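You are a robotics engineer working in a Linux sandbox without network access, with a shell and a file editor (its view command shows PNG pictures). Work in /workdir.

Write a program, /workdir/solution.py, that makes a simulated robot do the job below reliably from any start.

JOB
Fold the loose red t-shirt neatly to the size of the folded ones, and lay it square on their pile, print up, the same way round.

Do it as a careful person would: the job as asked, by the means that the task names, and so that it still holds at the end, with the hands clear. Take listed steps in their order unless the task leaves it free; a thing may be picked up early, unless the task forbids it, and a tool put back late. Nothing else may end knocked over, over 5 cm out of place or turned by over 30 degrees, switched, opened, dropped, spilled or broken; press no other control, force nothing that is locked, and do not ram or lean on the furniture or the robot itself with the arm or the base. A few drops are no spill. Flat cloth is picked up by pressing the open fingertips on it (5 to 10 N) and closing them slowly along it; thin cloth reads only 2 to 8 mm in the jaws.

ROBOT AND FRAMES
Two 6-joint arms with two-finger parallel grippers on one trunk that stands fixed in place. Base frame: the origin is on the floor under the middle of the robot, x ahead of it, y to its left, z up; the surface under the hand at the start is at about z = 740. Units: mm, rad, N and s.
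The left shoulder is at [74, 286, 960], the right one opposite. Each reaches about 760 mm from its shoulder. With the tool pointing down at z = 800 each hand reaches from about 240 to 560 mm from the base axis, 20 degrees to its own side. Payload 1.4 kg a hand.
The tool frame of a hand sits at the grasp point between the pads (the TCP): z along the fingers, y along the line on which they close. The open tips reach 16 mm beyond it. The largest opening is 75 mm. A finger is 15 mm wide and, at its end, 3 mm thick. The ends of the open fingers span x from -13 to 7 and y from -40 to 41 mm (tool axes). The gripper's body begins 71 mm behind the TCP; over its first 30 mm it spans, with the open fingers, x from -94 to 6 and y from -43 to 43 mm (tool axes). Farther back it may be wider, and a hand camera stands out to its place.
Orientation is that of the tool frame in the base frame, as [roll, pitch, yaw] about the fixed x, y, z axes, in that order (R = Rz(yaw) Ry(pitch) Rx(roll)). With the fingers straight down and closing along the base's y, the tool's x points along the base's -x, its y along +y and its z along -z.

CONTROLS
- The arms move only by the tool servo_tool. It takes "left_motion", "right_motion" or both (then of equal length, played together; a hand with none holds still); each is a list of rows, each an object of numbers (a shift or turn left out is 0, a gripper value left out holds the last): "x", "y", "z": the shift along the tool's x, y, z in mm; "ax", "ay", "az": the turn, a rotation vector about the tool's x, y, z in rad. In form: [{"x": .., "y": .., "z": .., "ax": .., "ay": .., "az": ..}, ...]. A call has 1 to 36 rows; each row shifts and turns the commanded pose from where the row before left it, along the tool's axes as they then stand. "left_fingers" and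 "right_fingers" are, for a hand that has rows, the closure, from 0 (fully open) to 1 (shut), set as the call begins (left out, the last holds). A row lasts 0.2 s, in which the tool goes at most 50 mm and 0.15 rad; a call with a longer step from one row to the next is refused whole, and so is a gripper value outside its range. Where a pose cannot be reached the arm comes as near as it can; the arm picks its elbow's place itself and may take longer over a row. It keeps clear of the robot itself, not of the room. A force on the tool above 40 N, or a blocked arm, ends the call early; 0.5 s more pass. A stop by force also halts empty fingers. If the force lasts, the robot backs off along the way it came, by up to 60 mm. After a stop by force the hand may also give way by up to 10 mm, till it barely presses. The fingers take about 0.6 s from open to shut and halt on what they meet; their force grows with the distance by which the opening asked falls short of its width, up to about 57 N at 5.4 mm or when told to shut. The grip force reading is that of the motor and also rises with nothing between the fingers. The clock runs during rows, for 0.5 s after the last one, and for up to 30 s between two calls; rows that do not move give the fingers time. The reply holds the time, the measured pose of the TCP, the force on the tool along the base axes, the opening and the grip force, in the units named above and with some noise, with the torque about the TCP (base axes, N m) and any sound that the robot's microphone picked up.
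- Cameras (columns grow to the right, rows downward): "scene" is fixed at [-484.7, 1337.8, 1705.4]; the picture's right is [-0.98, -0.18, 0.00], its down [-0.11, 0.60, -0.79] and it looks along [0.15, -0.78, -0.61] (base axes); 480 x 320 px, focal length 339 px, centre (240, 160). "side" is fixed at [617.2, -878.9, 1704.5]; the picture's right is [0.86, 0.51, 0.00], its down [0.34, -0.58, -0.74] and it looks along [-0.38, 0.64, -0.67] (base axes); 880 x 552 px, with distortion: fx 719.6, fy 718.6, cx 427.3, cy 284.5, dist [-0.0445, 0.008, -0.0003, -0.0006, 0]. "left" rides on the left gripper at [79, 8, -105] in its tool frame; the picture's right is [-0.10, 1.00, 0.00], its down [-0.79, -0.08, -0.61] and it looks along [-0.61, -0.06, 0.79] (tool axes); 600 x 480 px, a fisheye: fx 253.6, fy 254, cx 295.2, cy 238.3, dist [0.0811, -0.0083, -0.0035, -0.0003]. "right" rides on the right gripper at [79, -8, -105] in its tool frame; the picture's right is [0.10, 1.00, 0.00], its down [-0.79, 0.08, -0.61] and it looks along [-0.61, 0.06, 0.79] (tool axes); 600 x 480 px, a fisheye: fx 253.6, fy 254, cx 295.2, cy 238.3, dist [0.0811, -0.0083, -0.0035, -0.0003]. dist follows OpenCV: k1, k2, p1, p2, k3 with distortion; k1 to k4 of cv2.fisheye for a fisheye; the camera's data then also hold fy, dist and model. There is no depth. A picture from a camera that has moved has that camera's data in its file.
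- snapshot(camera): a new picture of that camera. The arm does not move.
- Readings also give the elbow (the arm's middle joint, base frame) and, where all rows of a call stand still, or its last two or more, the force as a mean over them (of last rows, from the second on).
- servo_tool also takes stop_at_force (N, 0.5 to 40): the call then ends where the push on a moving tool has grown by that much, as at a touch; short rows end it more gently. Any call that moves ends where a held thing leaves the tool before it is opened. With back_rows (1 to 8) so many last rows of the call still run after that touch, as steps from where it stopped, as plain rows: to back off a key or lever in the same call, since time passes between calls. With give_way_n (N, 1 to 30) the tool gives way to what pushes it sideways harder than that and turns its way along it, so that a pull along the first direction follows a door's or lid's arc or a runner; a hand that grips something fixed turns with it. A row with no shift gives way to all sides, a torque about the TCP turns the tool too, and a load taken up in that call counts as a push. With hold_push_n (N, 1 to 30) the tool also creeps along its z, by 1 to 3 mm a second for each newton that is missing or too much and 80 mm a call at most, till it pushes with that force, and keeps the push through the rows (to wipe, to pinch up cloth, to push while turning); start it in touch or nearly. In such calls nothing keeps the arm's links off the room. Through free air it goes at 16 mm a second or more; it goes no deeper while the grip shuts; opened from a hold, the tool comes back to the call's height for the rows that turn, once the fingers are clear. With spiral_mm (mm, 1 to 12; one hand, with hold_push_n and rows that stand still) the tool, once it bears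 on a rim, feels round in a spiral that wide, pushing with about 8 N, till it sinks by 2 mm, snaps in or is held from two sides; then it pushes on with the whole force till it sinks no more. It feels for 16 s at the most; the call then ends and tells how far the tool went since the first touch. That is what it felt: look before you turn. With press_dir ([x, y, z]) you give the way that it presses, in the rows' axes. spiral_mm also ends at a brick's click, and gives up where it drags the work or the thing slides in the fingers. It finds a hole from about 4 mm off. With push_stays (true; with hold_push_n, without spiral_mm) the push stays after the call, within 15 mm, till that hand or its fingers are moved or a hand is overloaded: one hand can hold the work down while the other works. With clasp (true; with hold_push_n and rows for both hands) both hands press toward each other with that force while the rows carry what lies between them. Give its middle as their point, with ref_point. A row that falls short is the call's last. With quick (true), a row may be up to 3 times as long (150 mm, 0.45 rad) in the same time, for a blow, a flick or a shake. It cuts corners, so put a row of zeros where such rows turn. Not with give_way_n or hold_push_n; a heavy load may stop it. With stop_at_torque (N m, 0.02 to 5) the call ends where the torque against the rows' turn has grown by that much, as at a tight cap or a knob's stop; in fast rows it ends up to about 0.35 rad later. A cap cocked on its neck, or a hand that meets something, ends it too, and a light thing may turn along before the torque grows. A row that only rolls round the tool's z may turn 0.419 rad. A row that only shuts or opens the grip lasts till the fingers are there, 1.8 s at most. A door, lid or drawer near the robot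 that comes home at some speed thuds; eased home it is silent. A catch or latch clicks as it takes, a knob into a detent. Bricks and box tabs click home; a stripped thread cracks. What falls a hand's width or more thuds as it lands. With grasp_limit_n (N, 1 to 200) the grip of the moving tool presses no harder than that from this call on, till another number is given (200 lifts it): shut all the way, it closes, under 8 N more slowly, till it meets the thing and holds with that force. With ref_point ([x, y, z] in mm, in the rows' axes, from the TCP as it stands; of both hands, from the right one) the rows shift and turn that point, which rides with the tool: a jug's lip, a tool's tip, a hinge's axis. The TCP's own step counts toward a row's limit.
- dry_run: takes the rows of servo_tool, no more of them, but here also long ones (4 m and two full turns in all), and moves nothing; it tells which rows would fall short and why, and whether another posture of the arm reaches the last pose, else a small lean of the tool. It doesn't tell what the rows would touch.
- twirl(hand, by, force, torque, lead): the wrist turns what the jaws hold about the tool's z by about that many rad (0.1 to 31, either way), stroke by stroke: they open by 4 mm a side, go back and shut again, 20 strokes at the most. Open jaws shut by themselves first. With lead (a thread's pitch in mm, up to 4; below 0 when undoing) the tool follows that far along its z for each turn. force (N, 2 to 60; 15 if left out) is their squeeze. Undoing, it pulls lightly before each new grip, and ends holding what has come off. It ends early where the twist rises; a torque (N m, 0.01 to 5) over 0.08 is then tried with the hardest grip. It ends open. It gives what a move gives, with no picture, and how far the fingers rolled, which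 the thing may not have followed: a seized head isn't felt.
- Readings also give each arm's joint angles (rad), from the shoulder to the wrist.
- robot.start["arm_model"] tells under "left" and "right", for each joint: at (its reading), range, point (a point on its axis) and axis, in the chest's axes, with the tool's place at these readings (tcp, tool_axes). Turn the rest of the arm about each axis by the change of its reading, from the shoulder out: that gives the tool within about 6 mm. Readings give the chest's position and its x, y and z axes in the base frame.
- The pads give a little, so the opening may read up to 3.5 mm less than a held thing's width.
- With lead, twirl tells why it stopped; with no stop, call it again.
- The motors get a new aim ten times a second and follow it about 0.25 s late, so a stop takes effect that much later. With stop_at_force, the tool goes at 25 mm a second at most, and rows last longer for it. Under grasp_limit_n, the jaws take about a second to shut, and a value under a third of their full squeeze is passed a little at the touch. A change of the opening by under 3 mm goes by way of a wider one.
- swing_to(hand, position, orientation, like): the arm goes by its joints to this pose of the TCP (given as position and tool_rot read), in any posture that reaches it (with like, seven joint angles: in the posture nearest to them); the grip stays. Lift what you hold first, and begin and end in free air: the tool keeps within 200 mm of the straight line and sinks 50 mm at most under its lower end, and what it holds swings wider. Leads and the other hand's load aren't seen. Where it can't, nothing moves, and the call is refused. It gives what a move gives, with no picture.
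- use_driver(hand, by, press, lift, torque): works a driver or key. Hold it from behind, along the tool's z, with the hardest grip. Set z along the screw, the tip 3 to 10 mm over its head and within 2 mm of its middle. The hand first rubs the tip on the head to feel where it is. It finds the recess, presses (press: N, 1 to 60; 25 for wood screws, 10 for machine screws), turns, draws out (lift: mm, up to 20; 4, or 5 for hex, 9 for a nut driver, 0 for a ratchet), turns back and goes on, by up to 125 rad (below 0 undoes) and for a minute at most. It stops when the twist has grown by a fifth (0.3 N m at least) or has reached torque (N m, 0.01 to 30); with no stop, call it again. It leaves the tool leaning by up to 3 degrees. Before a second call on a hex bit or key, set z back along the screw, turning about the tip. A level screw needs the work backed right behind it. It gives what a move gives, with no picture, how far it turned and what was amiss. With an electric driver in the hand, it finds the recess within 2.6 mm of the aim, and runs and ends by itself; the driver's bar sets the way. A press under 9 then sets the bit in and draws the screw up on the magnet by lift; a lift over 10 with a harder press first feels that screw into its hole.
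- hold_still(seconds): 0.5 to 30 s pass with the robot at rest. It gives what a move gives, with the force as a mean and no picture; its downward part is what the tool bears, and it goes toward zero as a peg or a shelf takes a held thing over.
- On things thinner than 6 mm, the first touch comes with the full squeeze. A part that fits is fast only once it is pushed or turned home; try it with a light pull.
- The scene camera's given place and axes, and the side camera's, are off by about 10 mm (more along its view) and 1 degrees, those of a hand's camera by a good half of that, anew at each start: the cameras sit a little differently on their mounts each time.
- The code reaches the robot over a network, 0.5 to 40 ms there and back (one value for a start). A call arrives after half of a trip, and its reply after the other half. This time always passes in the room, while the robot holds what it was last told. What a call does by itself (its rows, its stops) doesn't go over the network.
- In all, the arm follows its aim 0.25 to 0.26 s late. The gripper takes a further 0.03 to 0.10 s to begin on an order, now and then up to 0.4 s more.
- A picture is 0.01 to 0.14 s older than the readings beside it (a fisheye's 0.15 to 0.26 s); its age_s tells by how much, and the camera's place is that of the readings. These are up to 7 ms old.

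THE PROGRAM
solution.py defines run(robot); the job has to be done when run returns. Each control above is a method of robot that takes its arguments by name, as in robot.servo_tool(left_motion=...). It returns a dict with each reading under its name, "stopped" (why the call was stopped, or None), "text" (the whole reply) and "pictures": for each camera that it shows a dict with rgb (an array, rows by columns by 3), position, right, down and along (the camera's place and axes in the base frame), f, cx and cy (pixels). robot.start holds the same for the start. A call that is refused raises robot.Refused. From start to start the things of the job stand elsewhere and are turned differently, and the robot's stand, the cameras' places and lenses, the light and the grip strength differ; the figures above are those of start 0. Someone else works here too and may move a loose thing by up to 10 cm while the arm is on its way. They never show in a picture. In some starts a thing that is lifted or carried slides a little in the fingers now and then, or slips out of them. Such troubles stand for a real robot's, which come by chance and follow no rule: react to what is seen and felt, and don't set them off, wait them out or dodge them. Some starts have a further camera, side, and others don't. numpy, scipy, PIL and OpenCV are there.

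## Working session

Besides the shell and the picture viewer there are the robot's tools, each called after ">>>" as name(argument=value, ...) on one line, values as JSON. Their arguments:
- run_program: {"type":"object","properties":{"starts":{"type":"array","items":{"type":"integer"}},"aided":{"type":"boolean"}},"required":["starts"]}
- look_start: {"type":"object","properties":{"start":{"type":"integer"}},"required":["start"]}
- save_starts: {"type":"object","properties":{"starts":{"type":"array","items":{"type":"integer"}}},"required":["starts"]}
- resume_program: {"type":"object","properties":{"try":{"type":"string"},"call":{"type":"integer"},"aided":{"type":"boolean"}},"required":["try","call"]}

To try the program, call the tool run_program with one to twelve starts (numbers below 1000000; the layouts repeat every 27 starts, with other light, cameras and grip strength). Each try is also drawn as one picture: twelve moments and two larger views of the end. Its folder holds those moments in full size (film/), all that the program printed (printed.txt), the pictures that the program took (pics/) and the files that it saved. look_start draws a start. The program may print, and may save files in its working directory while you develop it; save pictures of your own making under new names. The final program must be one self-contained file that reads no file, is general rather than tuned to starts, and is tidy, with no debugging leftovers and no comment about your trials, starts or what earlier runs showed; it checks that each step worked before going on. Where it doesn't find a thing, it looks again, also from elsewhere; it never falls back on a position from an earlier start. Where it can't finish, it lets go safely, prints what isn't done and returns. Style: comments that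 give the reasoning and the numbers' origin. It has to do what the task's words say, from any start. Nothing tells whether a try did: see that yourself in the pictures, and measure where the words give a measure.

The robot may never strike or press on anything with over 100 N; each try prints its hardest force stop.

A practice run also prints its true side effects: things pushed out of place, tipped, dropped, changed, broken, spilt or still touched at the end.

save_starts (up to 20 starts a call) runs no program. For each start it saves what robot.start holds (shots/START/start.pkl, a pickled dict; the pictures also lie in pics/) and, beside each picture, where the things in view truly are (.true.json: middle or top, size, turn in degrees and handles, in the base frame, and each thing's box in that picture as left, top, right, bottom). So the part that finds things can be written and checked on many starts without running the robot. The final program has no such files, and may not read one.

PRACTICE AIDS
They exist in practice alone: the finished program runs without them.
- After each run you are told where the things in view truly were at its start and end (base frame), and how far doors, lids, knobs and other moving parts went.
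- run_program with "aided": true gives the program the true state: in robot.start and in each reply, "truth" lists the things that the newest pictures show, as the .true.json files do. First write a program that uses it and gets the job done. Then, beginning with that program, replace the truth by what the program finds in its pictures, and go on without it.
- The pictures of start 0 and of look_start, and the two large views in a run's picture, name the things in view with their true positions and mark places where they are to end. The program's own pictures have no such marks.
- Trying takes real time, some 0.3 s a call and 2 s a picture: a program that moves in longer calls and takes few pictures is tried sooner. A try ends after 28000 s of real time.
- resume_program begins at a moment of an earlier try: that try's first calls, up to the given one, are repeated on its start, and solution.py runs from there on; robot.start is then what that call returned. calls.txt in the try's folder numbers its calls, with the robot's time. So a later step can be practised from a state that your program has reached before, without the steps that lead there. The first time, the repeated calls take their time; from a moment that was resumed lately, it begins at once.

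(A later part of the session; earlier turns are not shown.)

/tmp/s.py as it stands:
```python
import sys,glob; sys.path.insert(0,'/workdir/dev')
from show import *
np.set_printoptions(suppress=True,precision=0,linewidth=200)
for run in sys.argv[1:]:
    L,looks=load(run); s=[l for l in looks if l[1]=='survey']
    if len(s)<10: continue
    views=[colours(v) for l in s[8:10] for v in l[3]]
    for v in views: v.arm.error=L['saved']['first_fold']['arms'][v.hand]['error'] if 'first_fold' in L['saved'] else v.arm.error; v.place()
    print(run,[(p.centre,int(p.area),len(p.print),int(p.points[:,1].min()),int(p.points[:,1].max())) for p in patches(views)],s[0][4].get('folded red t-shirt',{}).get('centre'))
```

```bash
cd /workdir; cat dev/p4_job.py dev/p5_run.py
```

```text
# ---------------------------------------------------------------- the job

# Places to look from, for the left hand and mirrored for the right: fingertips' x, y, z, yaw, tilt.
SURVEY = (335, 290, 1085, -42, 30)
CLOSER = (380, 220, 1040, -50, 22)
WIDER = (350, 420, 1085, -10, 25)
# High and low, near and far and turned both ways, so that each joint's error shows.
CALIBRATION = ((290, 150, 980, 0, 0), (380, 150, 880, -5, 0), (540, 150, 850, -75, 0), (300, 170, 830, -85, 0),
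               (430, 170, 860, 40, 0), (400, 140, 820, -30, 0), (470, 190, 1020, -30, 20), CLOSER, SURVEY)
STRIP, PACKET = 12.0, 20.0      # heights at which the outline is seen after the long folds and after the cross fold
PILE = 42.0         # height of the pile: two folded shirts of 21 mm
TOLERANCE = 25.0    # how far the job lets the shirt's size and edges differ from the pile's


class Job:
    def __init__(self, robot):
        self.hands = Hands(robot)
        self.patch, self.level = None, CLOTH    # the shirt's outline as last seen, and the height it is seen at
        self.shirt = self.strip = None          # its frame as a spread shirt, and as a strip after the long folds
        self.width = None                       # of the strip
        self.grips = {}                         # where the hands have taken it for the first fold
        self.pile = self.size = None            # frame (u toward the collar), length and width of the folded ones
        self.free = self.front = None           # the span in y of the free table, and the x of its front edge
        self.report = ""

    # ---- looking

    def look_from(self, place):
        x, y, z, yaw, tilt = place
        self.hands.travel({hand: (np.array([x, y * SIDE[hand], z]), down(yaw * SIDE[hand], tilt)) for hand in HANDS})
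        return self.hands.look()

    def look_down(self, centre):
        """Two pictures of the right hand from either side of a spot, its camera 0.33 m over the pile."""
        hands, views = self.hands, []
        outward = bearing(centre - hands.arms["right"].base)
        for yaw in (outward + 65, outward - 65):
            hands.travel({"right": (at(centre + 20 * heading(yaw), 255), down(yaw))}, gap=OPEN)
            views += hands.look(["right"])
        return views

    def see(self, near):
        """Find the shirt's outline from above, looking from more places while part of it is out of view."""
        views = []
        for place in (CLOSER, SURVEY, WIDER):
            views += self.look_from(place)
            # It covers at least half a folded shirt's area, and lies to the right of the tape gun.
            found = [patch for patch in patches(views, self.level) if patch.area > 20000 and patch.centre[1] < self.free[1]]
            if found:
                self.patch = max(found, key=lambda patch: patch.depth(near))
                if self.patch.seen.mean() > 0.8:
                    return
        raise Trouble("the shirt is not wholly to be seen")

    def survey(self):
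        """Calibrate arms and cameras on the shirt, and find what stands round it."""
        hands, views = self.hands, []
        for place in (SURVEY,) + CALIBRATION:
            views += self.look_from(place)
        before, after = patches(views[:2]), patches(views[-2:])
        if not before or not after or np.linalg.norm(before[0].centre - after[0].centre) > 12:
            raise Trouble("the shirt is not to be seen lying still")
        sides = ConvexHull(before[0].points).equations
        misfits = calibrate(views, hands.arms, lambda p, margin: (p @ sides[:, :2].T + sides[:, 2]).max(1) < margin + 20)
        for hand in HANDS:
            hands.adopt(hand, hands.sent[hand])
        if np.median(misfits) > 1.5:
            raise Trouble("the pictures of the shirt do not agree")
        views = views[-4:] + self.look_from(WIDER)
        self.front = front_edge(views)
        shirt, *others = patches(views)
        # Of the other red things with table round them, the pile stands on the right and the tape gun on the left.
        others = [patch for patch in others if patch.seen.mean() > 0.3]
        right = [patch for patch in others if patch.centre[1] < shirt.centre[1] and len(patch.print) > 100]
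        left = [patch for patch in others if patch.centre[1] > shirt.centre[1] and patch.centre[0] < self.front + 450]
        if not right:
            raise Trouble("the pile is not to be seen")
        self.free = right[0].points[:, 1].max(), min([patch.points[:, 1].min() for patch in left] + [500])
        self.find_pile(np.array([right[0].centre[0], self.free[0] - 110]))
        self.patch = shirt

    def find_pile(self, near):
        """Measure the pile from right above, where its height does not shift its outline."""
        for _ in range(3):
            patch = patch_near(self.look_down(near), near, PILE - 4)
            near, aside = patch.centre, np.linalg.norm(patch.centre - near)
            if aside < 40 and patch.seen.mean() > 0.6:
                pile, size = packet_in(patch)
                if self.pile and np.abs(size - self.size).max() > TOLERANCE:
                    raise Trouble("the shirt lies partly on the pile")
                self.pile, self.size = pile, size
                return
        raise Trouble("the pile is not wholly to be seen")

    def middle(self, wanted, right, left):
        """The y nearest to the wanted one with so much free table to either side; the pile's side counts first."""
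        return max(min(wanted, self.free[1] - left), self.free[0] + right)

    # ---- touching

    def approach(self, spots, gap, count):
        """Bring the hands over their spots and look again. Returns the spots, shifted with the outline near them."""
        self.hands.travel({hand: (at(xy, Hands.TRAVEL), R) for hand, (xy, R) in spots.items()}, gap)
        shifted = {}
        for view in self.hands.look(spots):
            xy, R = spots[view.hand]
            shift = drift(self.patch, patch_near([view], xy, self.level), xy, count)
            if shift is None or np.linalg.norm(shift) > 30:
                raise Trouble("the shirt does not lie where it was seen")
            shifted[view.hand] = xy + shift, R
        return shifted

    def pinch(self, spots, gap, force=5):
        """Pinch up the cloth. Returns where each hand took it, or None if one holds nothing."""
        spots = self.approach(spots, gap, 70)
        empty = self.hands.pinch(spots, gap, force, 0.5 * (self.level - CLOTH))
        return None if empty else {hand: xy for hand, (xy, R) in spots.items()}

    def held(self, hands):
        if not all(self.hands.holds(hand) for hand in hands):
            raise Trouble("the cloth slipped out of the fingers")

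    def slide(self, start, goal, spots, pivot, yaws):
        """Press on spots (u, v) of the cloth and slide it from one frame to another: the table is slippery."""
        def track(t):
            frame = between(start, goal, t, pivot)
            return {hand: (frame(*spot), down(yaws[hand] + wrap(goal.angle - start.angle) * t)) for hand, spot in spots.items()}
        self.approach(track(0.0), 16, 150)
        self.hands.touch(track(0.0), 16, 3, self.level - CLOTH)
        self.hands.wipe(track, 3)
        self.hands.lift_off(spots, 25)
        self.see(goal(*pivot))

    def let_go(self):
        """Lower what the hands hold till it lies, open them and draw them up."""
        hands = self.hands
        for hand in HANDS:
            x, y, z = hands.aim[hand][0]
            with suppress(Trouble):
                if hands.holds(hand):
                    hands.move({hand: [((x, y, min(z, TABLE + 70)), None)]}, step=25)
            with suppress(Trouble):
                hands.stay([hand], gap=30)
        for hand in sorted(HANDS, key=lambda hand: -hands.aim[hand][0][2]):     # the higher may be in the other's way
            x, y, z = hands.aim[hand][0]
            with suppress(Trouble):
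                hands.move({hand: [((x, y + aside * SIDE[hand], max(z, TABLE + up)), None) for aside, up in ((15, 70), (70, 130))]})

    @contextmanager
    def carrying(self):
        """Where a carry is cut short, let go: the look after it tells whether the fold was made."""
        try:
            yield
        except Trouble as trouble:
            print("Letting go early: %s." % trouble)
            self.let_go()

    # ---- first long fold

    def first_fold(self):
        self.bring_near()
        self.take_shoulder()
        self.open_hem()
        self.take_hem()
        self.turn_over()

    def bring_near(self):
        """Turn the collar toward the right hand, so that each hand reaches one end of the shirt's right side."""
        shoulder = 515 + max(0, self.front - 200), self.middle(-190, 75, 500)
        goal = Frame(Frame(shoulder, -55)(30, 100), -55)
        self.shirt, matched = find_shirt(self.patch)
        # Less than 480 of the outline's 1800 mm leaves the shirt's place in doubt.
        if matched < 480 or not len(self.patch.print):
            raise Trouble("the shirt does not lie spread out with its print up")
        for _ in range(3):
            self.shirt, matched = fit_shirt(self.patch, self.shirt, lambda u, v: (u > -300) & (v < 60), (40, 30, 20, 14, 10, 10))
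            if matched < 250:
                raise Trouble("the shirt is crumpled")
            turned = wrap(goal.angle - self.shirt.angle)
            if abs(turned) < 9 and np.linalg.norm(self.shirt(-30, -100) - goal(-30, -100)) < 30:
                return
            # Spots far apart on a diagonal draw the cloth between them round instead of rucking it.
            self.slide(self.shirt, goal, {"left": (-275, 122), "right": (-80, -135)}, (-210, 0),
                       {"left": -25 - turned / 2, "right": 25 - turned / 2})
            self.shirt = goal
        raise Trouble("the shirt does not slide into reach")

    def take_shoulder(self):
        """Pinch the right shoulder half the pile's width from the neck, where the crease is to begin."""
        top, _ = fit_shirt(self.patch, self.shirt, lambda u, v: (u > -100) & (v < 110), (25, 18, 12, 10))
        spot = top(-33, -self.size[1] / 2 - 4)      # 22 mm below the seam, so that the whole fingertips bear on cloth
        # The hand begins rolled far to the left, as it has to turn to the right with the shirt.
        self.grips = self.pinch({"right": (spot, self.hands.upright("right", spot, top.angle + 172))}, 30)
        if not self.grips:
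            raise Trouble("the shoulder was not caught")

    def open_hem(self):
        """Wipe a folded-over corner of the hem open while the right hand holds the shirt by its shoulder."""
        hands, shoulder, R = self.hands, self.grips["right"], self.hands.aim["right"][1]
        for wipes in range(4):
            shirt, patch = self.shirt, self.patch
            corner = shirt(HEM[0], -HEM[1])
            missing = -patch.depth(corner)
            if missing < 14 or (wipes > 1 and missing < 45):    # a small dog-ear falls open as the shirt hangs
                return
            if wipes == 3:
                raise Trouble("the hem does not open")
            if missing < 45:
                start = shirt(-300, -115)
            else:
                # The flap's tip is the corner's mirror image in the edge that cuts it off.
                u, v = shirt.local(patch.points).T
                inside = patch.seen & (u < -200) & (u > HEM[0] + 15) & (v > 25 - HEM[1]) & (v < 60)
                tip = mirrored(corner, line_through(patch.points[inside], bearing(patch.normals[inside].mean(0))))
                start = tip + 24 * shirt.u + 16 * shirt.v
            end = shirt(HEM[0] - 28, -122)
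            way = unit(end - start)
            # The hands work 150 mm apart here, so they lean away from each other.
            hands.move({"right": [(at(shoulder, 28), lean(R, way, 32))]})

            def track(t):
                return {"left": (start + (end - start) * t, down(bearing(-way), 7 - 27 * min(1, 2 * t)))}
            hands.touch(track(0.0), 30, 2)
            hands.wipe(track, 2, stops=(0.5, 1.0))
            hands.lift_off(["left"], 30)
            self.held(["right"])
            shirt = Frame(Frame(shoulder, shirt.angle)(33, 105), shirt.angle)
            hands.move({"left": [(at(shirt(-330, -40), 230), down(shirt.angle, 0))], "right": [(at(shoulder, 12), R)]})
            self.patch = patch_near(hands.look(["left"]), shirt(-300, -50), CLOTH)
            self.shirt, _ = fit_shirt(self.patch, shirt, lambda u, v: u < -230)

    def take_hem(self):
        """Pinch the hem where the crease is to end."""
        hands = self.hands
        hem = straight_edge(self.patch, self.shirt, np.array([-1.0, 0]), (-150, -50))
        side = straight_edge(self.patch, self.shirt, np.array([0, -1.0]), (-390, -250))
        # The pinch gathers 25 mm of the side's width, and the crease forms beyond that.
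        crease = Frame(side(self.size[1] / 2 - HEM[1] + 25, 0), side.angle)
        # Front and back together read 3 mm and more in the jaws. The front alone would hang in pleats.
        for inset, least in ((26, 2.95), (32, 2.95), (38, 2.95), (30, 2.0)):
            spot = crossing(Frame(hem(-inset, 0), hem.angle), crease)
            grip = self.pinch({"left": (spot, hands.upright("left", spot, bearing(self.grips["right"] - spot)))}, 46, 6)
            if grip and hands.reading["left_finger_gap"] > least:
                self.grips.update(grip)
                return
            hands.stay(["left"], gap=46)
        raise Trouble("the hem was not caught")

    def turn_over(self):
        """Lift the shirt by its crease till it hangs at the table's front, and draw it away onto its face."""
        hands, grips = self.hands, self.grips
        ridge = Frame((grips["left"] + grips["right"]) / 2, bearing(grips["right"] - grips["left"]))
        half = np.linalg.norm(grips["right"] - grips["left"]) / 2 + 4       # 4 mm more keep the crease taut
        y, near = self.middle(0, 260, 260), max(225, self.front + 15)
        far = near + 385
        yaws = {hand: bearing(-hands.aim[hand][1][:2, 0]) for hand in HANDS}

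        def poses(*way):
            return {hand: [(at(Frame(middle, angle)(-SIDE[hand] * half, 0), height), down(yaws[hand] + angle - ridge.angle))
                           for middle, angle, height in way] for hand in HANDS}
        # From the crease to the far cuff the shirt measures 360 mm.
        lift = poses((ridge.origin - [30, 0], ridge.angle - 10, 170), ((near + 75, y), -78, 300), ((near, y), -90, 372))
        # Sinking about as fast as it is drawn, the cloth lies down without sliding; the last stretch pulls it flat.
        lay = poses(((near + 30, y), -90, 342), ((near + 235, y), -90, 130), ((far - 35, y), -90, 22), ((far, y), -90, 14))
        hands.move(poses((ridge.origin, ridge.angle, 60)), step=30)
        self.held(HANDS)
        with self.carrying():
            with suppress(Trouble):     # however high it got, drawing it away is the flattest way to put it down
                hands.move(lift, step=35)
            hands.move(lay, step=30)
            hands.settle({hand: lay[hand][-1][0] - UP * 6 for hand in HANDS}, within=4)
            self.held(HANDS)
            hands.stay(HANDS, gap=26)
        self.shirt = Frame((far - 90, y - half - 28), -90)
        self.see(self.shirt(-210, 0))
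        self.shirt, matched = fit_shirt(self.patch, self.shirt, lambda u, v: v < 80)
        if matched < 350 or len(self.patch.print) > 400:    # the open side's outline is 1050 mm long
            raise Trouble("the shirt did not come to lie flat on its face")

    # ---- second long fold

    def second_fold(self):
        """Fold the near side in by its cuff and hem corner, so that the collar lies midway between the creases."""
        hands, patch = self.hands, self.patch
        self.shirt = shirt = fit_shirt(patch, self.shirt, lambda u, v: v < 80)[0]
        crease = straight_edge(patch, shirt, np.array([0, 1.0]), (-380, -50))
        collar, _ = fit_shirt(patch, shirt, lambda u, v: (u > -40) & (v < 75), (20, 12, 10))
        # The strip is made no wider than the pile: the two halves of the cross fold never quite coincide.
        width = np.clip(-2 * crease.local(collar.origin)[0], self.size[1] - 8, self.size[1] + 2)
        line = Frame(crease(-width, 0), crease.angle)
        sleeve, _ = fit_shirt(patch, shirt, lambda u, v: (u > -190) & (v < -150), (30, 20, 12, 10))
        side, _ = fit_shirt(patch, shirt, lambda u, v: (u < -260) & (v < 0), (30, 20, 12, 10))
        inward = {"right": unit(sleeve.v - 0.27 * sleeve.u), "left": side.v}
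        # With 32 mm between them, one finger stands on the cloth and the other scoops its edge off the table.
        along = [side(HEM[0] + u, 4 - HEM[1]) for u in (17, 30, 45, 60)]    # farther from a corner that is turned under
        spots = {"right": sleeve(CUFF[0], -CUFF[1]) + 10 * inward["right"],
                 "left": next((spot for spot in along if patch.depth(spot) > -5), along[0])}
        if min(patch.depth(spot) for spot in spots.values()) < -12:
            raise Trouble("the sleeve or the side does not lie open")
        spots = self.pinch({hand: (spot, hands.upright(hand, spot, bearing(inward[hand]) - 90 * SIDE[hand]))
                            for hand, spot in spots.items()}, 32)
        if not spots:
            raise Trouble("the side was not caught")
        # Each hand ends short of its spot's mirror image by the cloth that the fold and the pinch take up.
        short = {"left": 30, "right": 46}
        paths = {hand: arc(spots[hand], mirrored(spots[hand], line) - short[hand] * line.u, hands.aim[hand][1]) for hand in HANDS}
        with self.carrying():
            hands.follow(paths, step=28)
            hands.settle({hand: paths[hand][-1][0] for hand in HANDS}, within=4)
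            self.held(HANDS)
            hands.stay(HANDS, gap=26)
            # The pinched edge still points back; the opened fingers stroke it over.
            hands.move({hand: [(hands.aim[hand][0] + np.r_[22 * crease.u, 2], None)] for hand in HANDS}, step=12)
        self.level = STRIP
        self.see(shirt(-210, 0))
        self.strip, (_, width) = rectangle(self.patch, shirt.angle)
        if width > self.size[1] + 2 * TOLERANCE:
            self.level = CLOTH
            raise Trouble("the side did not stay folded in")

    # ---- cross fold

    def turn_strip(self):
        """Slide the strip round till its collar faces the robot: it then points the pile's way once folded."""
        for _ in range(3):
            self.strip, (length, self.width) = rectangle(self.patch, self.strip.angle)
            if length < -HEM[0] - 40:
                raise Trouble("the strip does not lie flat")
            goal = Frame((max(235, self.front + 20) + length / 2, self.middle(0, 260, 0)), 180)
            turned = wrap(goal.angle - self.strip.angle)
            if abs(turned) < 9 and np.linalg.norm(self.strip.origin - goal.origin) < 30:
                return
            # The right hand presses on the bare back below the collar, clear of the cuffs that could catch a finger.
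            self.slide(self.strip, goal, {"left": (-130, -50), "right": (178, 0)}, (0, 0),
                       {"left": -80 - turned, "right": -25 - turned})
            self.strip = goal
        raise Trouble("the strip does not slide into reach")

    def take_corner(self, hand):
        """Pinch all layers at one end of the strip's shoulder line. Returns the spot."""
        strip, points = self.strip, self.strip.local(self.patch.points)
        side = points[points[:, 0] > points[:, 0].max() - 80, 1] * -SIDE[hand]
        v = -SIDE[hand] * (np.percentile(side, 90) - 17)
        edge = points[np.abs(points[:, 1] - v) < 4, 0].max()
        for bite in (38, 43, 48):       # how far the inner finger reaches over the edge; the outer stands 7 mm off it
            spot = strip(edge - (bite - 7) / 2, v)
            if self.pinch({hand: (spot, lean(down(strip.angle + 90 * SIDE[hand]), -strip.u, 6))}, bite + 7, 7):
                return spot
            self.hands.stay([hand], gap=30)
        raise Trouble("a shoulder was not caught")

    def cross_fold(self):
        """Roll the shoulders over onto the hem, which brings print and collar up."""
        self.turn_strip()
        hands, strip = self.hands, self.strip
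        # Two upright hands do not fit side by side, so the left one pinches first and leans out of the way.
        spots = {"left": self.take_corner("left")}
        hands.move({"left": [(at(spots["left"], 16), down(strip.angle + 90, 42))]})
        spots["right"] = self.take_corner("right")
        # The grips go twice the packet's length, less the cloth beyond them and in the fold.
        far = 2 * self.size[0] - 79
        middle = strip.local((spots["left"] + spots["right"]) / 2)[0]

        def pose(hand, gone, height, swing):
            u, v = strip.local(spots[hand])
            xy = strip(middle - gone + (u - middle) * (1 - 2 * gone / far), v - 3 * SIDE[hand])
            return at(xy, height), lean(down(strip.angle + 90 * SIDE[hand], 24), -strip.u, swing)
        hands.move({hand: [pose(hand, 5, 40, 5)] for hand in HANDS}, step=30)
        self.held(HANDS)
        with self.carrying():
            # A low roll leaves the lower half its weight on the table, so that it is not dragged along.
            hands.move({hand: [pose(hand, 75, 70, -10), pose(hand, 0.58 * far, 70, -20), pose(hand, far - 60, 62, -15)]
                        for hand in HANDS}, step=30)
            # The arms trail their command at this reach; making that up beforehand lets both come down together.
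            ends = {hand: pose(hand, far, 30, -15) for hand in HANDS}
            hands.move({hand: [(tip + hands.aim[hand][0] - hands.tip(hand), R)] for hand, (tip, R) in ends.items()}, step=25)
            self.held(HANDS)
            hands.stay(HANDS, gap=26)
            hands.move({hand: [(hands.aim[hand][0] + np.r_[-30 * strip.u, -14], None)] for hand in HANDS}, step=12)
        self.level = PACKET
        self.see(strip(-110, 0))
        # Seen aslant, raised shoulders make the packet look up to 40 mm larger than it is.
        if len(self.patch.print) < 400 or (packet_in(self.patch)[1] > self.size + 40 + TOLERANCE).any():
            self.level = STRIP
            raise Trouble("the shoulders did not stay folded over")

    # ---- onto the pile

    def put_on_pile(self):
        """Draw the packet onto the pile by the corner between its fold and its right side, which holds all layers."""
        hands = self.hands
        self.find_pile(self.pile.origin)
        packet, _ = packet_in(self.patch)
        inward = unit(packet.u + packet.v)
        spot = self.patch.farthest(-inward) + 11 * inward       # the outer finger stands 12 mm off the corner
        grip = self.pinch({"right": (spot, lean(down(bearing(inward) - 90), inward, 16))}, 46)
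        if not grip:
            raise Trouble("the packet was not caught")
        # The inner finger stays on the cloth as the jaws shut, so the grip comes to lie inside the corner.
        start = Frame(grip["right"] + 16 * inward, packet.angle)
        # Cloth gives, and so it follows a bend some degrees later than a trailer would.
        goal = Frame(self.pile(28 - self.size[0] / 2, 31 - self.width / 2), self.pile.angle - 3.5)
        frames = trailing(start, goal)
        steps = [np.linalg.norm(b.origin - a.origin) for a, b in zip(frames, frames[1:])]
        to_go = sum(steps) - np.r_[0, np.cumsum(steps)]
        # The cloth hangs 20 mm under the fingertips and the arm sags 15 mm. Held well over the pile,
        # the packet's underside is a ramp that slides up its rim instead of pushing it.
        heights = PILE + np.interp(to_go, (0, 25, 130, 330, 400), (18, 63, 63, 52, 30))
        path = [(at(frame.origin, z), lean(down(frame.angle - 45), frame.u + frame.v, 35)) for frame, z in zip(frames, heights)]
        hands.move({"right": path[:1]}, step=20)
        self.held(["right"])
        hands.follow({"right": path[1:]}, step=18)
        self.held(["right"])
        hands.settle({"right": path[-1][0]}, within=3)
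        hands.stay(["right"], gap=36)
        hands.move({"right": [(hands.aim["right"][0] + np.r_[-25 * unit(self.pile.u + self.pile.v), 30], None)]})

    def inspect(self):
        """Measure from above how the shirt lies on the pile."""
        stack = patch_near(self.look_down(self.pile.origin), self.pile.origin, PILE + 12)
        packet, size = packet_in(stack)
        # The pile's rounded rim makes it look 4 mm smaller all round than it is.
        beyond = (np.percentile(np.abs(self.pile.local(stack.points)), 99, axis=0) - self.size / 2 - 4).max()
        turned = wrap(packet.angle - self.pile.angle)
        self.report = ("the shirt measures %.0f x %.0f mm on a pile of %.0f x %.0f mm, is turned by %.0f degrees "
                       "and reaches %.0f mm beyond the pile" % (*size, *(self.size + 8), turned, max(beyond, 0)))
        if beyond > TOLERANCE or abs(turned) > 12 or np.abs(size - self.size - 8).max() > TOLERANCE:
            raise Trouble(self.report)

    # ---- the whole

    def attempt(self, step, tries):
        """Do a step; where it does not work, let go, look again and begin it anew. Returns why it failed at first."""
        reasons = []
        while len(reasons) < tries:
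            try:
                if reasons and self.patch:
                    self.see(self.patch.centre)
                step()
                return None
            except (Trouble, ValueError) as trouble:    # a fit fails where the outline lacks the part it needs
                reasons.append(trouble)
                self.let_go()
        return reasons[0]


def run(robot):
    job = Job(robot)
    steps = (("find the shirt and the pile", job.survey, 3),
             ("fold in the first side", job.first_fold, 4),
             ("fold in the second side", job.second_fold, 4),
             ("fold the shirt across", job.cross_fold, 3),
             ("lay it on the pile", job.put_on_pile, 3),
             ("have it lie square on the pile", job.inspect, 1))
    for done, (_, step, tries) in enumerate(steps):
        reason = job.attempt(step, tries)
        if reason:
            print("Not done: %s (%s)." % (", ".join(name for name, _, _ in steps[done:]), reason))
            return
    print("Done: %s." % job.report)
```

```bash
cd /workdir; for f in mk.py dbg.py var.py tcol.py tsurvey2.py ttrans.py top.py fin.py row.sh final.sh; do echo "#### $f"; cat dev/$f; done; ls runs | tail -20; python3 dev/lay.py
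```

```text
#### mk.py
# mk.py [run:step ...] : build the development solution, with checkpoints to resume from
import sys,pickle,base64,zlib,os
os.chdir('/workdir'); C=[]
for a in sys.argv[1:]:
    run,step=a.split(':'); step,_,as_=step.partition('='); S=pickle.load(open(f'runs/{run}/log.pkl','rb'))['saved'][step]; C.append((as_ or step,S)); print(run,step,'call',S['n'])
src=''.join(open(f'dev/{f}.py').read() for f in('p0_base','p1_view','p2_motion','p3_shapes','p4_job','dbg','var'))
open('solution.py','w').write(src+'CHECKPOINTS=%r\n'%base64.b64encode(zlib.compress(pickle.dumps(C))))
#### dbg.py


# ================================================================ development only
import pickle, base64, sys, traceback, zlib
np.set_printoptions(suppress=True, linewidth=200, precision=1)
_T = []
def note(*a):
    if not _T: _T.append(open('trace.txt', 'w'))
    print(*a, file=_T[0]); _T[0].flush()
NECKS={0:(601,24),1:(672,46),2:(650,-153),3:(647,0),4:(649,78),5:(691,38),6:(590,-37),7:(566,-78),8:(624,140),9:(591,68),10:(700,-25),11:(722,11),12:(611,-126),13:(621,103),14:(631,94),15:(629,55),16:(678,95),17:(621,-5),18:(656,71),19:(660,46),20:(645,42),21:(601,62),22:(603,75),23:(769,-117),24:(644,77),25:(695,86),26:(629,97)}
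class Spy:
    def __init__(s, r): s.r = r; s.start = r.start; s.Refused = r.Refused; s.n = 0; s.step = ''; s.truth = {}; s.t0 = time.time(); s.job = None; s.k = 0; s.views = []; s.keep(r.start)
    def keep(s, o):
        for t in o.get('truth', []): s.truth[t['name'] + ('2' if 'folded' in t['name'] and t['centre'][2] < 760 else '')] = t
    def servo_tool(s, **a):
        o = s.r.servo_tool(**a); s.n += 1; s.keep(o); H = s.job.hands; H.reading.update(o)
        f = sys._getframe(1); who = []
        while f and f.f_code.co_name != 'run': who.append(f.f_code.co_name); f = f.f_back
        line = f"{s.n:3d} t={o['clock']:5.1f} r={time.time()-s.t0:4.0f} {'.'.join(w for w in who[::-1] if w not in ('servo','follow','move','attempt','first_fold','wrapped'))}"
        for h in HANDS:
            if h + '_motion' in a:
                line += f" | {h[0]} n{len(a[h+'_motion'])} {(H.tip(h)-[0,0,TABLE]).round().astype(int)} off{(H.read(h)[0]-H.sent[h][0]).round().astype(int)} F{np.round(o[h+'_force']).astype(int)} g{o[h+'_finger_gap']}"
        note(line, o['stopped'] or '', *[l for l in o['text'].split('\n') if 'reach' in l or 'short' in l])
        return o
    def snapshot(s, camera):
        o = s.r.snapshot(camera=camera); s.n += 1; s.keep(o); return o
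    def __getattr__(s, k): return getattr(s.r, k)
def ortho(v, h, X, Y):
    cells = np.stack(np.meshgrid(X, Y, [TABLE + h], indexing='ij'), -1)[:, :, 0]
    px = v.project(cells).astype(np.float32); free = cv2.remap(v.unhidden().astype(np.float32), px, None, cv2.INTER_LINEAR) > .99
    d = np.linalg.norm(cells - v.position, axis=-1)
    return cv2.remap(v.rgb, px, None, cv2.INTER_CUBIC), np.where(free, d / (v.position[2] - TABLE) * d, 1e9)
def record(views, tag):
    s = SPY[0]; s.k += 1
    s.views.append((s.k, s.step, tag, s.n, [dict(v.__dict__, red=None, blue=None, light=None, rgb=cv2.imencode('.png', v.rgb)[1], lens={k: x for k, x in v.lens.items() if k != 'rgb'}, arm=None, error=v.arm.error.copy()) for v in views], dict(s.truth)))
_look = Hands.look
def look(self, hands=HANDS):
    views = _look(self, hands); record(views, 'look'); return views
Hands.look = look
def spy_side():
    s = SPY[0]
    if 'side' in s.cams: s.snapshot('side'); note('    side picture, call', s.n)
def peek(H, hands): H.look(list(hands))
_stay = Hands.stay
def stay(self, hands, rows=1, gap=None, **o):
    if PEEK and gap is not None: peek(self, hands)
    _stay(self, hands, rows, gap, **o)
    if PEEK and gap: peek(self, hands); spy_side()
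Hands.stay = stay
SPY = []; V = {}
def logged(name):
    f = globals()[name]
    def g(*a, **k):
        r = f(*a, **k); who = sys._getframe(1).f_code.co_name
        show = lambda x: '%s %.1f' % (x.origin.round(), x.angle) if isinstance(x, Frame) else ' '.join(map(show, x)) if isinstance(x, tuple) else str(np.round(x, 1)) if x is not None else 'None'
        if who[0] != '<' and who != 'packet_in': note('    %s@%s' % (name, who), show(a[2]) if name == 'drift' else '', show(r))
        return r
    globals()[name] = g
for _n in ('fit_shirt', 'find_shirt', 'drift', 'rectangle', 'packet_in', 'straight_edge', 'calibrate'): logged(_n)
def _init(self, *a): Exception.__init__(self, *a); note('    TROUBLE', *a)
Trouble.__init__ = _init
STEPS = dict(survey=3, first_fold=4, second_fold=4, cross_fold=3, put_on_pile=3, inspect=1)
def state(job):
    pack = lambda x: ('F', x.origin, x.angle) if isinstance(x, Frame) else ('P', x.__dict__) if isinstance(x, Patch) else ('x', x)
    H = job.hands
    return dict(job={k: pack(x) for k, x in job.__dict__.items() if k != 'hands'}, sent=dict(H.sent), aim=dict(H.aim), arms={h: dict(H.arms[h].__dict__) for h in HANDS},
                reading={k: x for k, x in H.reading.items() if k not in ('pictures', 'truth')}, n=SPY[0].n, cams=SPY[0].cams, layout=SPY[0].layout, truth=dict(SPY[0].truth))
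def restore(robot, S):
    job = Job.__new__(Job); H = job.hands = Hands.__new__(Hands); H.robot = robot; H.sent = S['sent']; H.aim = S['aim']; H.reading = S['reading']; H.arms = {}
    for h in HANDS: H.arms[h] = Arm.__new__(Arm); H.arms[h].__dict__.update(S['arms'][h])
    for k, x in S['job'].items():
        if x[0] == 'P': p = Patch.__new__(Patch); p.__dict__.update(x[1])
        setattr(job, k, Frame(*x[1:]) if x[0] == 'F' else p if x[0] == 'P' else x[1])
    return job
SUB = ['bring_near', 'take_shoulder', 'open_hem', 'take_hem', 'turn_over']; saved = {}
def wrap_sub(name):
    f = getattr(Job, name)
    def wrapped(self):
        saved[name] = state(self); note('  --', name, 'after call', SPY[0].n); return f(self)
    wrapped.__name__ = name; setattr(Job, name, wrapped)
for _n in SUB: wrap_sub(_n)
def run(robot):
    s = Spy(robot); SPY[:] = [s]; steps = list(STEPS)
    if robot.start.get('clock', 1) > 0.5 or 'arm_model' not in robot.start:
        here = np.r_[robot.start.get('left_position', [0]*3), robot.start.get('right_position', [0]*3)]; now = robot.start.get('clock', 0)
        step, S = min(pickle.loads(zlib.decompress(base64.b64decode(CHECKPOINTS))), key=lambda c: np.abs(np.r_[c[1]['reading']['left_position'], c[1]['reading']['right_position']] - here).sum() + abs(c[1]['reading']['clock'] - now))
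        job = restore(s, S); s.n = S['n']; s.cams = S['cams']; s.layout = S['layout']; s.truth = dict(S['truth'], **s.truth); steps = SUB[SUB.index(step):] + steps[2:] if step in SUB else steps[steps.index(step):]; note('resumed', step, s.layout, list(robot.start), here, S['reading']['left_position'])
    else:
        job = Job(s); s.cams = list(robot.start['pictures']); T = s.truth.get('red t-shirt')
        s.layout = min(NECKS, key=lambda k: np.hypot(*(np.array(NECKS[k]) - T['neck'][:2]))) if T else -1
    s.job = job; V.update(VARIANTS.get(s.layout, {})); note('layout', s.layout, V)
    try:
        for step in steps:
            s.step = step; saved[step] = state(job); note('==', step, 'after call', s.n)
            why = job.attempt(getattr(job, step), STEPS[step]); spy_side()
            if why: print('FAILED', step, repr(why)); note('FAILED', repr(why)); break
            note('   ', {k: (x.origin.round().tolist(), round(x.angle, 1)) if isinstance(x, Frame) else np.round(x, 1).tolist() for k, x in job.__dict__.items() if isinstance(x, (Frame, float, tuple, np.ndarray)) or k == 'misfit' and step == 'survey'})
            T = s.truth.get('red t-shirt')
            if T: note('    TRUTH', *[(k, T.get(k)) for k in ('own_corners', 'neck', 'top_z', 'corners')])
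            if step.replace('turn_over', 'first_fold') == V.get('until', UNTIL): break
        saved['end'] = state(job); print(job.report); note('    result', job.report)
    except Exception:
        print(s.step, traceback.format_exc()[-700:]); note(traceback.format_exc())
        try: job.hands.stay(HANDS, gap=40); job.look_from(CLOSER)
        except Exception: pass
    finally:
        pickle.dump(dict(saved=saved, views=s.views, arms={h: job.hands.arms[h].__dict__ for h in HANDS}), open('log.pkl', 'wb'))
#### var.py
PEEK = False; UNTIL = 'inspect'
VARIANTS = {}
#### tcol.py
import sys,glob; sys.path.insert(0,'/workdir/dev')
from show import *
np.set_printoptions(suppress=True,precision=2,linewidth=200)
for f in sorted(glob.glob('/workdir/runs/03[13]*/log.pkl')):
    run=f.split('/')[-2]; L,looks=load(run); ls=[l for l in looks if l[1]=='survey']
    for v in ls[10][3]:
        colours(v); r,g,b=cv2.split(cv2.GaussianBlur(v.rgb.astype(np.float32),(0,0),0.9)); H,W=r.shape
        xy=v.ground(v.rays(np.stack(np.meshgrid(np.arange(W),np.arange(H)),-1).astype(float)),6); c=ls[10][4]['red t-shirt']['centre']
        red=cv2.erode((v.red>RED).astype(np.uint8),np.ones((5,5),np.uint8)).astype(bool)&v.unhidden()
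        sh=red&(np.linalg.norm(xy-c[:2],axis=-1)<200); ot=red&((xy[...,1]<-680)|(xy[...,1]>c[1]+500))
        hue=(g-b)/(r-b+1e-3)
        print(run,v.hand[0],'shirt red',np.percentile(v.red[sh],(1,50)),'hue',np.percentile(hue[sh],(50,99)),'| other',ot.sum(),*(('red',np.percentile(v.red[ot],(50,95)),'hue',np.percentile(hue[ot],(5,50))) if ot.sum()>300 else ()))
#### tsurvey2.py
import sys,glob; sys.path.insert(0,'/workdir/dev')
from show import *
ims=[]; box=[80,900,-760,640]; s=3.3
for run in sys.argv[1:]:
    L,looks=load(run); ls=[l for l in looks if l[1]=='survey']
    views=[colours(v) for l in ls[8:11] for v in l[3]]; im=mosaic(views,6,box,s)
    for p in patches(views):
        for q,ok in zip(p.points,p.seen): cv2.circle(im,(int((box[3]-q[1])/s),int((box[1]-q[0])/s)),0,(0,255,0) if ok else (0,255,255))
    ims.append(im)
sheet(ims,3,'/workdir/view/a.png')
#### ttrans.py
import sys,glob,re; sys.path.insert(0,'/workdir/dev')
from show import *
np.set_printoptions(suppress=True,precision=0,linewidth=220)
def fr(T,toward):
    c=np.array(T['corners'])[:,:2]; m=c.mean(0); l=Frame(m,toward).local(c); o=np.argsort(np.arctan2(l[:,1],l[:,0])); c=c[o]  # near right, far right, far left, near left
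    return Frame(m,bearing((c[1]-c[0])+(c[2]-c[3]))),c,bearing(c[3]-c[0])-90
for f in sorted(glob.glob('/workdir/runs/0[3-9]*/log.pkl')):
    run=f.split('/')[-2]; L=pickle.load(open(f,'rb')); S=L['saved']
    if 'inspect' not in S or 'put_on_pile' not in S or (len(sys.argv)>1 and not re.search(sys.argv[1],run)): continue
    t=open(f[:-7]+'trace.txt').read().split('== put_on_pile')[1].split('== inspect')[0]
    tips=[(l.split()[-1] if 0 else l,np.array(re.search(r'\| r n\d+ \[(.*?)\]',l).group(1).split(),float)) for l in t.split('\n') if '| r n' in l]
    g0=[p for l,p in tips if 'pinch.pinch.stay' in l][-1]; g1=[p for l,p in tips if 'put_on_pile.stay' in l][-1]
    seen=[l for l in t.split('\n') if 'packet_in@put' in l][-1].split('put_on_pile')[1]; sv=[float(x) for x in re.findall(r'-?[\d.]+',seen)]
    T0=S['put_on_pile']['truth']; T1=L['views'][-1][5]; P=T0['folded red t-shirt']; pf=Frame(P['centre'][:2],P['yaw']+90); P1=T1['folded red t-shirt']
    a,ca,fa=fr(T0['red t-shirt'],0); b,cb,fb=fr(T1['red t-shirt'],pf.angle); sp=Frame(*S['inspect']['job']['pile'][1:])
    print(run[:3]+'/'+run[9:],'pile',np.array(P['centre'][:2]),'%3.0f'%pf.angle,'moved %2.0f'%np.linalg.norm(np.array(P1['centre'])-P['centre']),'seen',pf.local(sp.origin),'%4.1f'%(sp.angle-pf.angle),'| pk',a.origin,'%4.1f fold %4.1f seen %4.1f'%(a.angle,fa,sv[2]),a.local(np.array(sv[:2])),'grip',a.local(g0),'->',b.local(g1),'| end',pf.local(b.origin),'side %4.1f fold %4.1f'%(wrap(b.angle-pf.angle),wrap(fb-pf.angle)),'g',pf.local(g1))
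#### top.py
# top.py runs... : pile before, and stack after, from above in the pile's true frame (1 px = 0.7 mm), with the true box
import sys; sys.path.insert(0,'/workdir/dev')
from show import *
ims=[]; k=0.75; n=400
for run in sys.argv[1:]:
    L,looks=load(run); T=L['views'][-1][5]; P=T['folded red t-shirt']; S=T['red t-shirt']; f=Frame(P['centre'][:2],P['yaw']+90)
    g=(n/2-np.arange(n))*k; U,V=np.meshgrid(g,g,indexing='ij'); xy=f(U,V); px=lambda p:tuple(int(round(n/2-c/k)) for c in p[::-1])
    for step,h,idx in (('put_on_pile',38,[0]),('inspect',54,[0,1])):
        for i in idx:
            v=[l for l in looks if l[1]==step][i][3][0]
            q=v.project(np.dstack([xy,np.full((n,n),740+h)])).astype(np.float32); im=cv2.remap(v.rgb,q,None,cv2.INTER_CUBIC)[...,::-1].copy()
            cv2.rectangle(im,px((114.5,94.5)),px((-114.5,-94.5)),(0,255,255),1)
            if step=='inspect':
                for c in S['corners']: cv2.circle(im,px(f.local(np.array(c))),3,(0,255,0),1)
                cv2.circle(im,px(f.local(np.array(S['neck']))),3,(255,255,0),1)
            ims.append(im)
sheet(ims,3,'/workdir/view/a.png')
#### fin.py
# fin.py runs... : the true end state in the pile's frame
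import sys; sys.path.insert(0,'/workdir/dev')
from show import *
np.set_printoptions(suppress=True,precision=0,linewidth=200)
for run in sys.argv[1:]:
    L=pickle.load(open(f'/workdir/runs/{run}/log.pkl','rb')); T=L['views'][-1][5]; P=T['folded red t-shirt']; S=T['red t-shirt']; f=Frame(P['centre'][:2],P['yaw']+90)
    c=f.local(np.array(S['corners'])); J=L['saved'].get('end',{}).get('job',{})
    print(run,'corners',c[np.argsort(np.arctan2(c[:,1],c[:,0]))].round().tolist(),'neck',f.local(np.array(S['neck'])),'own',f.local(np.array(S['own_corners'])).round().tolist(),'top',S['top_z'],'middle',f.local(np.array(S['centre'])))
#### row.sh
#!/bin/bash
# row.sh runs... : per run: laid out, strip, packet from above, packet from the side, end from above, end from the side
cd /workdir; python3 - "$@" <<'P'
import sys,glob,json; sys.path.insert(0,'/workdir/dev')
from show import *
px=213; ims=[]
def plan_(l,c,R,h): return mosaic(l[3],h,[c[0]-R,c[0]+R,c[1]-R,c[1]+R],2*R/px)[:px,:px]
def side(run,n,P,R):
    fs=[f for f in sorted(glob.glob(f'/workdir/runs/{run}/pics/*_side.png')) if '/000_' not in f]
    calls=[int(l.split()[-1]) for l in open(f'/workdir/runs/{run}/trace.txt') if 'side picture' in l]
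    fs=[f for f,c in zip(fs,calls) if c<=n]
    if not fs: return np.zeros((px,px,3),np.uint8)
    f=fs[-1]; c=json.load(open(f[:-4]+'.json')); d=np.array(P)-c['position']; z=d@c['along']; u,v=c['cx']+c['f']*(d@c['right'])/z,c['cy']+c['f']*(d@c['down'])/z; r=c['f']*R/z
    return cv2.warpAffine(cv2.imread(f),np.array([[1,0,r-u],[0,1,r-v]])*px/2/r,(px,px),flags=cv2.INTER_CUBIC)
for run in sys.argv[1:]:
    L,looks=load(run); row=[]
    for step,R,h,i in (('first_fold',250,6,-1),('second_fold',250,12,-1),('cross_fold',150,25,-1),('inspect',150,55,-1)):
        ls=[l for l in looks if l[1]==step]
        if len(ls)<1: row+=[np.zeros((px,px,3),np.uint8)]*(1+(R==150)); continue
        l=ls[i]
        if step=='inspect': l=l[:3]+(sum([x[3] for x in ls],[]),)+l[4:]
        c=l[4]['red t-shirt']['centre'] if 'red t-shirt' in l[4] else None
        if c is None:
            p=max(patches([colours(v) for v in l[3]],h),key=lambda p:p.area); c=[*p.centre,740+h]
        row.append(plan_(l,c,R,h))
        if R==150: row.append(side(run,l[2]+3,c,165))
    cv2.putText(row[0],run[:3]+'/'+run[9:],(4,14),0,0.45,(0,255,255),1); ims+=row
sheet(ims,6,'/workdir/view/a.png')
P
#### final.sh
#!/bin/bash
cd /workdir; cat dev/p0_base.py dev/p1_view.py dev/p2_motion.py dev/p3_shapes.py dev/p4_job.py dev/p5_run.py > solution.py; python3 -m pyflakes solution.py 2>/dev/null; wc -l solution.py
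029_start77
030_start27
030_start29
030_start46
031_start29
031_start35
031_start38
031_start40
031_start45
031_start46
032_start40
033_start28
033_start30
033_start32
033_start34
033_start38
033_start39
033_start40
033_start44
033_start51
0 neck [601  24] 13 Lhem [154  95] Rhem [ 230 -236] cuffL [432  79] [430 206] pile [400.0, -462.0] -73.0 gun [355.0, 385.0] side
1 neck [672  46] 2 Lhem [246 202] Rhem [ 258 -138] cuffL [517 133] [539 258] pile [442.0, -420.0] -97.0 gun [406.0, 435.0] side
2 neck [ 650 -153] -25 Lhem [341 179] Rhem [ 197 -129] cuffL [551  -5] [627  96] pile [389.0, -515.0] -81.0 gun [406.0, 335.0] side
3 neck [647   0] -29 Lhem [361 352] Rhem [197  54] cuffL [558 154] [641 250] pile [434.0, -334.0] -98.0 gun [406.0, 485.0] side
4 neck [649  78] -17 Lhem [298 364] Rhem [198  40] cuffL [531 211] [593 322] pile [390.0, -307.0] -80.0 gun [405.0, 535.0] side
5 neck [691  38] -6 Lhem [293 254] Rhem [255 -84] cuffL [551 147] [591 267] pile [459.0, -414.0] -74.0 gun [0, 0] side
6 neck [590 -37] -7 Lhem [194 182] Rhem [ 153 -155] cuffL [451  73] [491 193] pile [350.0, -386.0] -93.0 gun [406.0, 435.0] side
7 neck [566 -78] -17 Lhem [213 205] Rhem [ 115 -121] cuffL [447  54] [508 165] pile [399.0, -470.0] -94.0 gun [356.0, 385.0] side
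8 neck [624 140] -6 Lhem [223 350] Rhem [189  12] cuffL [482 246] [520 367] pile [364.0, -326.0] -91.0 gun [405.0, 535.0] side
9 neck [591  68] 0 Lhem [171 238] Rhem [ 171 -102] cuffL [439 160] [465 284] pile [426.0, -397.0] -85.0 gun [356.0, 435.0] side
10 neck [700 -25] 4 Lhem [269 113] Rhem [ 294 -226] cuffL [542  55] [558 181] pile [394.0, -468.0] -80.0 gun [406.0, 385.0] side
11 neck [722  11] -17 Lhem [373 299] Rhem [271 -25] cuffL [605 145] [667 255] pile [0, 0] None gun [455.0, 486.0] side
12 neck [ 611 -126] -26 Lhem [307 211] Rhem [159 -95] cuffL [514  23] [592 124] pile [317.0, -488.0] -91.0 gun [356.0, 335.0] side
13 neck [621 103] 6 Lhem [186 228] Rhem [ 222 -111] cuffL [461 178] [473 304] pile [338.0, -342.0] -90.0 gun [356.0, 485.0] side
14 neck [631  94] 13 Lhem [184 166] Rhem [ 260 -166] cuffL [463 149] [460 276] pile [396.0, -399.0] -95.0 gun [356.0, 435.0] side
15 neck [629  55] 4 Lhem [198 193] Rhem [ 223 -146] cuffL [471 135] [488 261] pile [362.0, -412.0] -84.0 gun [406.0, 435.0] side
16 neck [678  95] -19 Lhem [334 390] Rhem [225  68] cuffL [563 231] [627 340] pile [427.0, -305.0] -96.0 gun [405.0, 535.0] side
17 neck [621  -5] -22 Lhem [294 309] Rhem [168  -7] cuffL [514 137] [584 243] pile [432.0, -341.0] -102.0 gun [356.0, 485.0] side
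18 neck [656  71] 12 Lhem [209 150] Rhem [ 280 -183] cuffL [488 129] [487 256] pile [478.0, -382.0] -98.0 gun [405.0, 435.0] side
19 neck [660  46] -20 Lhem [324 350] Rhem [207  30] cuffL [549 185] [616 292] pile [467.0, -352.0] -101.0 gun [406.0, 485.0] side
20 neck [645  42] -6 Lhem [244 253] Rhem [210 -86] cuffL [503 148] [541 269] pile [513.0, -401.0] -90.0 gun [405.0, 435.0] side
21 neck [601  62] -6 Lhem [201 274] Rhem [166 -64] cuffL [459 169] [498 290] pile [362.0, -294.0] -78.0 gun [405.0, 535.0] side
22 neck [603  75] -9 Lhem [216 310] Rhem [161 -25] cuffL [468 191] [513 309] pile [425.0, -365.0] -74.0 gun [406.0, 485.0] side
23 neck [ 769 -117] -8 Lhem [377 111] Rhem [ 329 -226] cuffL [631  -4] [675 115] pile [412.0, -532.0] -85.0 gun [456.0, 335.0] side
24 neck [644  77] -7 Lhem [248 297] Rhem [207 -41] cuffL [505 187] [545 307] pile [444.0, -360.0] -74.0 gun [455.0, 486.0] side
25 neck [695  86] -2 Lhem [281 269] Rhem [270 -71] cuffL [546 182] [576 306] pile [441.0, -385.0] -90.0 gun [456.0, 485.0] side
26 neck [629  97] -20 Lhem [291 399] Rhem [176  79] cuffL [517 235] [583 343] pile [405.0, -317.0] -85.0 gun [0, 0] side
```

```bash
cd /workdir; python3 dev/ttrans.py; cat dev/show.py | head -60
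```

```text
030/27 pile [ 400. -462.]  17 moved  0 seen [-4. -5.]  0.6 | pk [594.  12.]  0.7 fold -0.3 seen  1.4 [4. 1.] grip [-75. -59.] -> [-77. -72.] | end [ -3. -11.] side -1.4 fold  0.3 g [-82. -81.]
031/29 pile [ 389. -515.]   9 moved  0 seen [-5. -2.] -0.2 | pk [585.  10.]  7.2 fold  6.1 seen  5.3 [-6.  2.] grip [-81. -64.] -> [-89. -70.] | end [-1. -3.] side  1.9 fold  2.2 g [-88. -76.]
031/35 pile [ 364. -326.]  -1 moved  0 seen [-4. -2.]  0.7 | pk [574.  37.]  6.7 fold  6.5 seen  7.5 [3. 3.] grip [-78. -54.] -> [-91. -57.] | end [  2. -14.] side  1.6 fold  1.7 g [-87. -74.]
031/45 pile [ 478. -382.]  -8 moved  0 seen [-1. -3.]  0.3 | pk [588.   6.]  8.3 fold  9.6 seen  8.0 [-2.  1.] grip [-76. -68.] -> [-85. -82.] | end [ 7. -4.] side -4.1 fold -5.4 g [-84. -79.]
031/46 pile [ 467. -352.] -11 moved  0 seen [-5. -0.] -0.2 | pk [573.  25.]  5.8 fold  7.3 seen  5.6 [3. 1.] grip [-73. -61.] -> [-84. -72.] | end [  4. -15.] side -8.4 fold -6.5 g [-90. -73.]
033/28 pile [ 442. -420.]  -7 moved  0 seen [-3. -0.] -0.6 | pk [564.  16.]  7.6 fold  7.9 seen 10.5 [4. 6.] grip [-76. -61.] -> [-86. -68.] | end [ 9. -7.] side -7.4 fold -5.7 g [-85. -63.]
033/30 pile [ 434. -334.]  -8 moved  0 seen [-5. -3.] -1.5 | pk [570.  22.]  8.9 fold 11.8 seen  9.3 [-3.  1.] grip [-79. -63.] -> [-94. -68.] | end [12. -6.] side -5.3 fold -4.8 g [-88. -65.]
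033/32 pile [ 459. -414.]  16 moved  0 seen [-2.  0.]  0.2 | pk [582.  15.]  6.1 fold  4.9 seen  3.9 [ 4. -0.] grip [-74. -59.] -> [-77. -62.] | end [-8. -1.] side  0.7 fold  2.7 g [-84. -64.]
033/34 pile [ 399. -470.]  -4 moved  0 seen [-5. -4.] -0.6 | pk [578.   5.]  6.7 fold 11.9 seen  7.1 [-2.  4.] grip [-73. -65.] -> [-90. -69.] | end [-1.  7.] side  2.4 fold  5.3 g [-88. -65.]
033/38 pile [ 584. -349.] -14 moved 33 seen [-4. -0.] -0.5 | pk [606.  40.]  5.3 fold  5.2 seen  7.5 [ 3. -1.] grip [-80. -66.] -> [-88. -73.] | end [ 15. -12.] side -11.8 fold -10.1 g [-86. -66.]
033/51 pile [ 444. -360.]  16 moved  0 seen [-5. -3.]  0.1 | pk [600.  12.]  6.5 fold  7.6 seen  7.3 [-0. -2.] grip [-70. -68.] -> [-80. -79.] | end [-6. 17.] side  1.9 fold  3.0 g [-84. -64.]
# show.py out cols mm_per_px regex runs... : plan views of a run's looks ("step k" matched by regex); env BOX=x0,x1,y0,y1  H=height RAW=1
import sys,re,os,pickle
exec(''.join(open('/workdir/dev/%s.py'%f).read() for f in('p0_base','p1_view','p2_motion','p3_shapes')))
def load(run):
    L=pickle.load(open(f'/workdir/runs/{run}/log.pkl','rb')); out=[]
    for k,step,tag,n,vs,truth in L['views']:
        views=[]
        for d in vs:
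            arm=Arm.__new__(Arm); arm.__dict__.update(L['arms'][d['hand']]); v=View.__new__(View); v.__dict__.update(d); v.arm=arm; v.rgb=cv2.imdecode(d['rgb'],1); v.place(); views.append(v)
        out.append((k,step,n,views,truth))
    return L,out
def colours(v):
    r,g,b=cv2.split(cv2.GaussianBlur(v.rgb.astype(np.float32),(0,0),0.9)); v.red=(r-g)/(r+g+14); v.blue=(b-r)/(b+r+14)-(0.65*getattr(v.arm,'table_blue',.12)-0.025); v.light=g; return v
def ortho(v,h,X,Y):
    cells=np.stack(np.meshgrid(X,Y,[TABLE+h],indexing='ij'),-1)[:,:,0]
    px=v.project(cells).astype(np.float32); free=cv2.remap(v.unhidden().astype(np.float32),px,None,cv2.INTER_LINEAR)>.99
    d=np.linalg.norm(cells-v.position,axis=-1); im=cv2.remap(v.rgb,px,None,cv2.INTER_CUBIC).astype(np.float32)
    red=(im[...,0]>1.5*im[...,1])&free
    if red.sum()>50: im*=200/np.percentile(im[...,0][red],70)
    return np.clip(im,0,255).astype(np.uint8),np.where(free,d/(v.position[2]-TABLE)*d,1e9)
def mosaic(views,h,box,s):
    X=np.arange(box[1],box[0],-s); Y=np.arange(box[3],box[2],-s); o=[ortho(v,h,X,Y) for v in views]
    w=np.array([a[1] for a in o]); im=np.take_along_axis(np.array([a[0] for a in o]),w.argmin(0)[None,...,None],0)[0]; im[w.min(0)>1e8]=0
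    im=np.ascontiguousarray(im[...,::-1])
    for x in range(0,900,100):
        for y in range(-800,700,100):
            c=(int((box[3]-y)/s),int((box[1]-x)/s)); cv2.drawMarker(im,c,(0,255,255) if y==0 and x==400 else (255,255,255),cv2.MARKER_CROSS,5)
    return im
def sheet(ims,cols,out):
    H=max(i.shape[0] for i in ims); W=max(i.shape[1] for i in ims); ims=[np.pad(i,((0,H-i.shape[0]+2),(0,W-i.shape[1]+2),(0,0))) for i in ims]
    while len(ims)%cols: ims.append(ims[0]*0)
    cv2.imwrite(out,np.vstack([np.hstack(ims[i:i+cols]) for i in range(0,len(ims),cols)]))
if __name__=='__main__':
    out,cols,s,rx=sys.argv[1],int(sys.argv[2]),float(sys.argv[3]),sys.argv[4]; ims=[]
    box=[float(x) for x in os.environ.get('BOX','130,760,-340,380').split(',')]
    for run in sys.argv[5:]:
        L,looks=load(run); last={}
        for k,step,n,views,truth in looks: last[step]=k
        for k,step,n,views,truth in looks:
            name=f"{step} {k}"+(' last' if last[step]==k else '')
            if not re.search(rx,name): continue
            if os.environ.get('RAW'):
                for v in views:
                    x0,y0,x1,y1=[int(x) for x in os.environ.get('CROP','100,40,500,360').split(',')]
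                    im=v.rgb[y0:y1,x0:x1,::-1].astype(np.float32); im=(255*np.clip(im/np.percentile(im,99.5),0,1)**.75).astype(np.uint8); im=cv2.resize(im,None,fx=1/s,fy=1/s,interpolation=cv2.INTER_CUBIC)
                    cv2.putText(im,f'{run[:3]}/{run[9:]} {name} {v.hand[0]}',(4,14),0,0.45,(0,255,255),1); ims.append(im)
                continue
            im=mosaic(views,float(os.environ.get('H',6)),box,s); cv2.putText(im,f'{run[:3]}/{run[9:]} {name}',(4,14),0,0.45,(0,255,255),1); ims.append(im)
    sheet(ims,cols,'/workdir/view/'+out+'.png')
```

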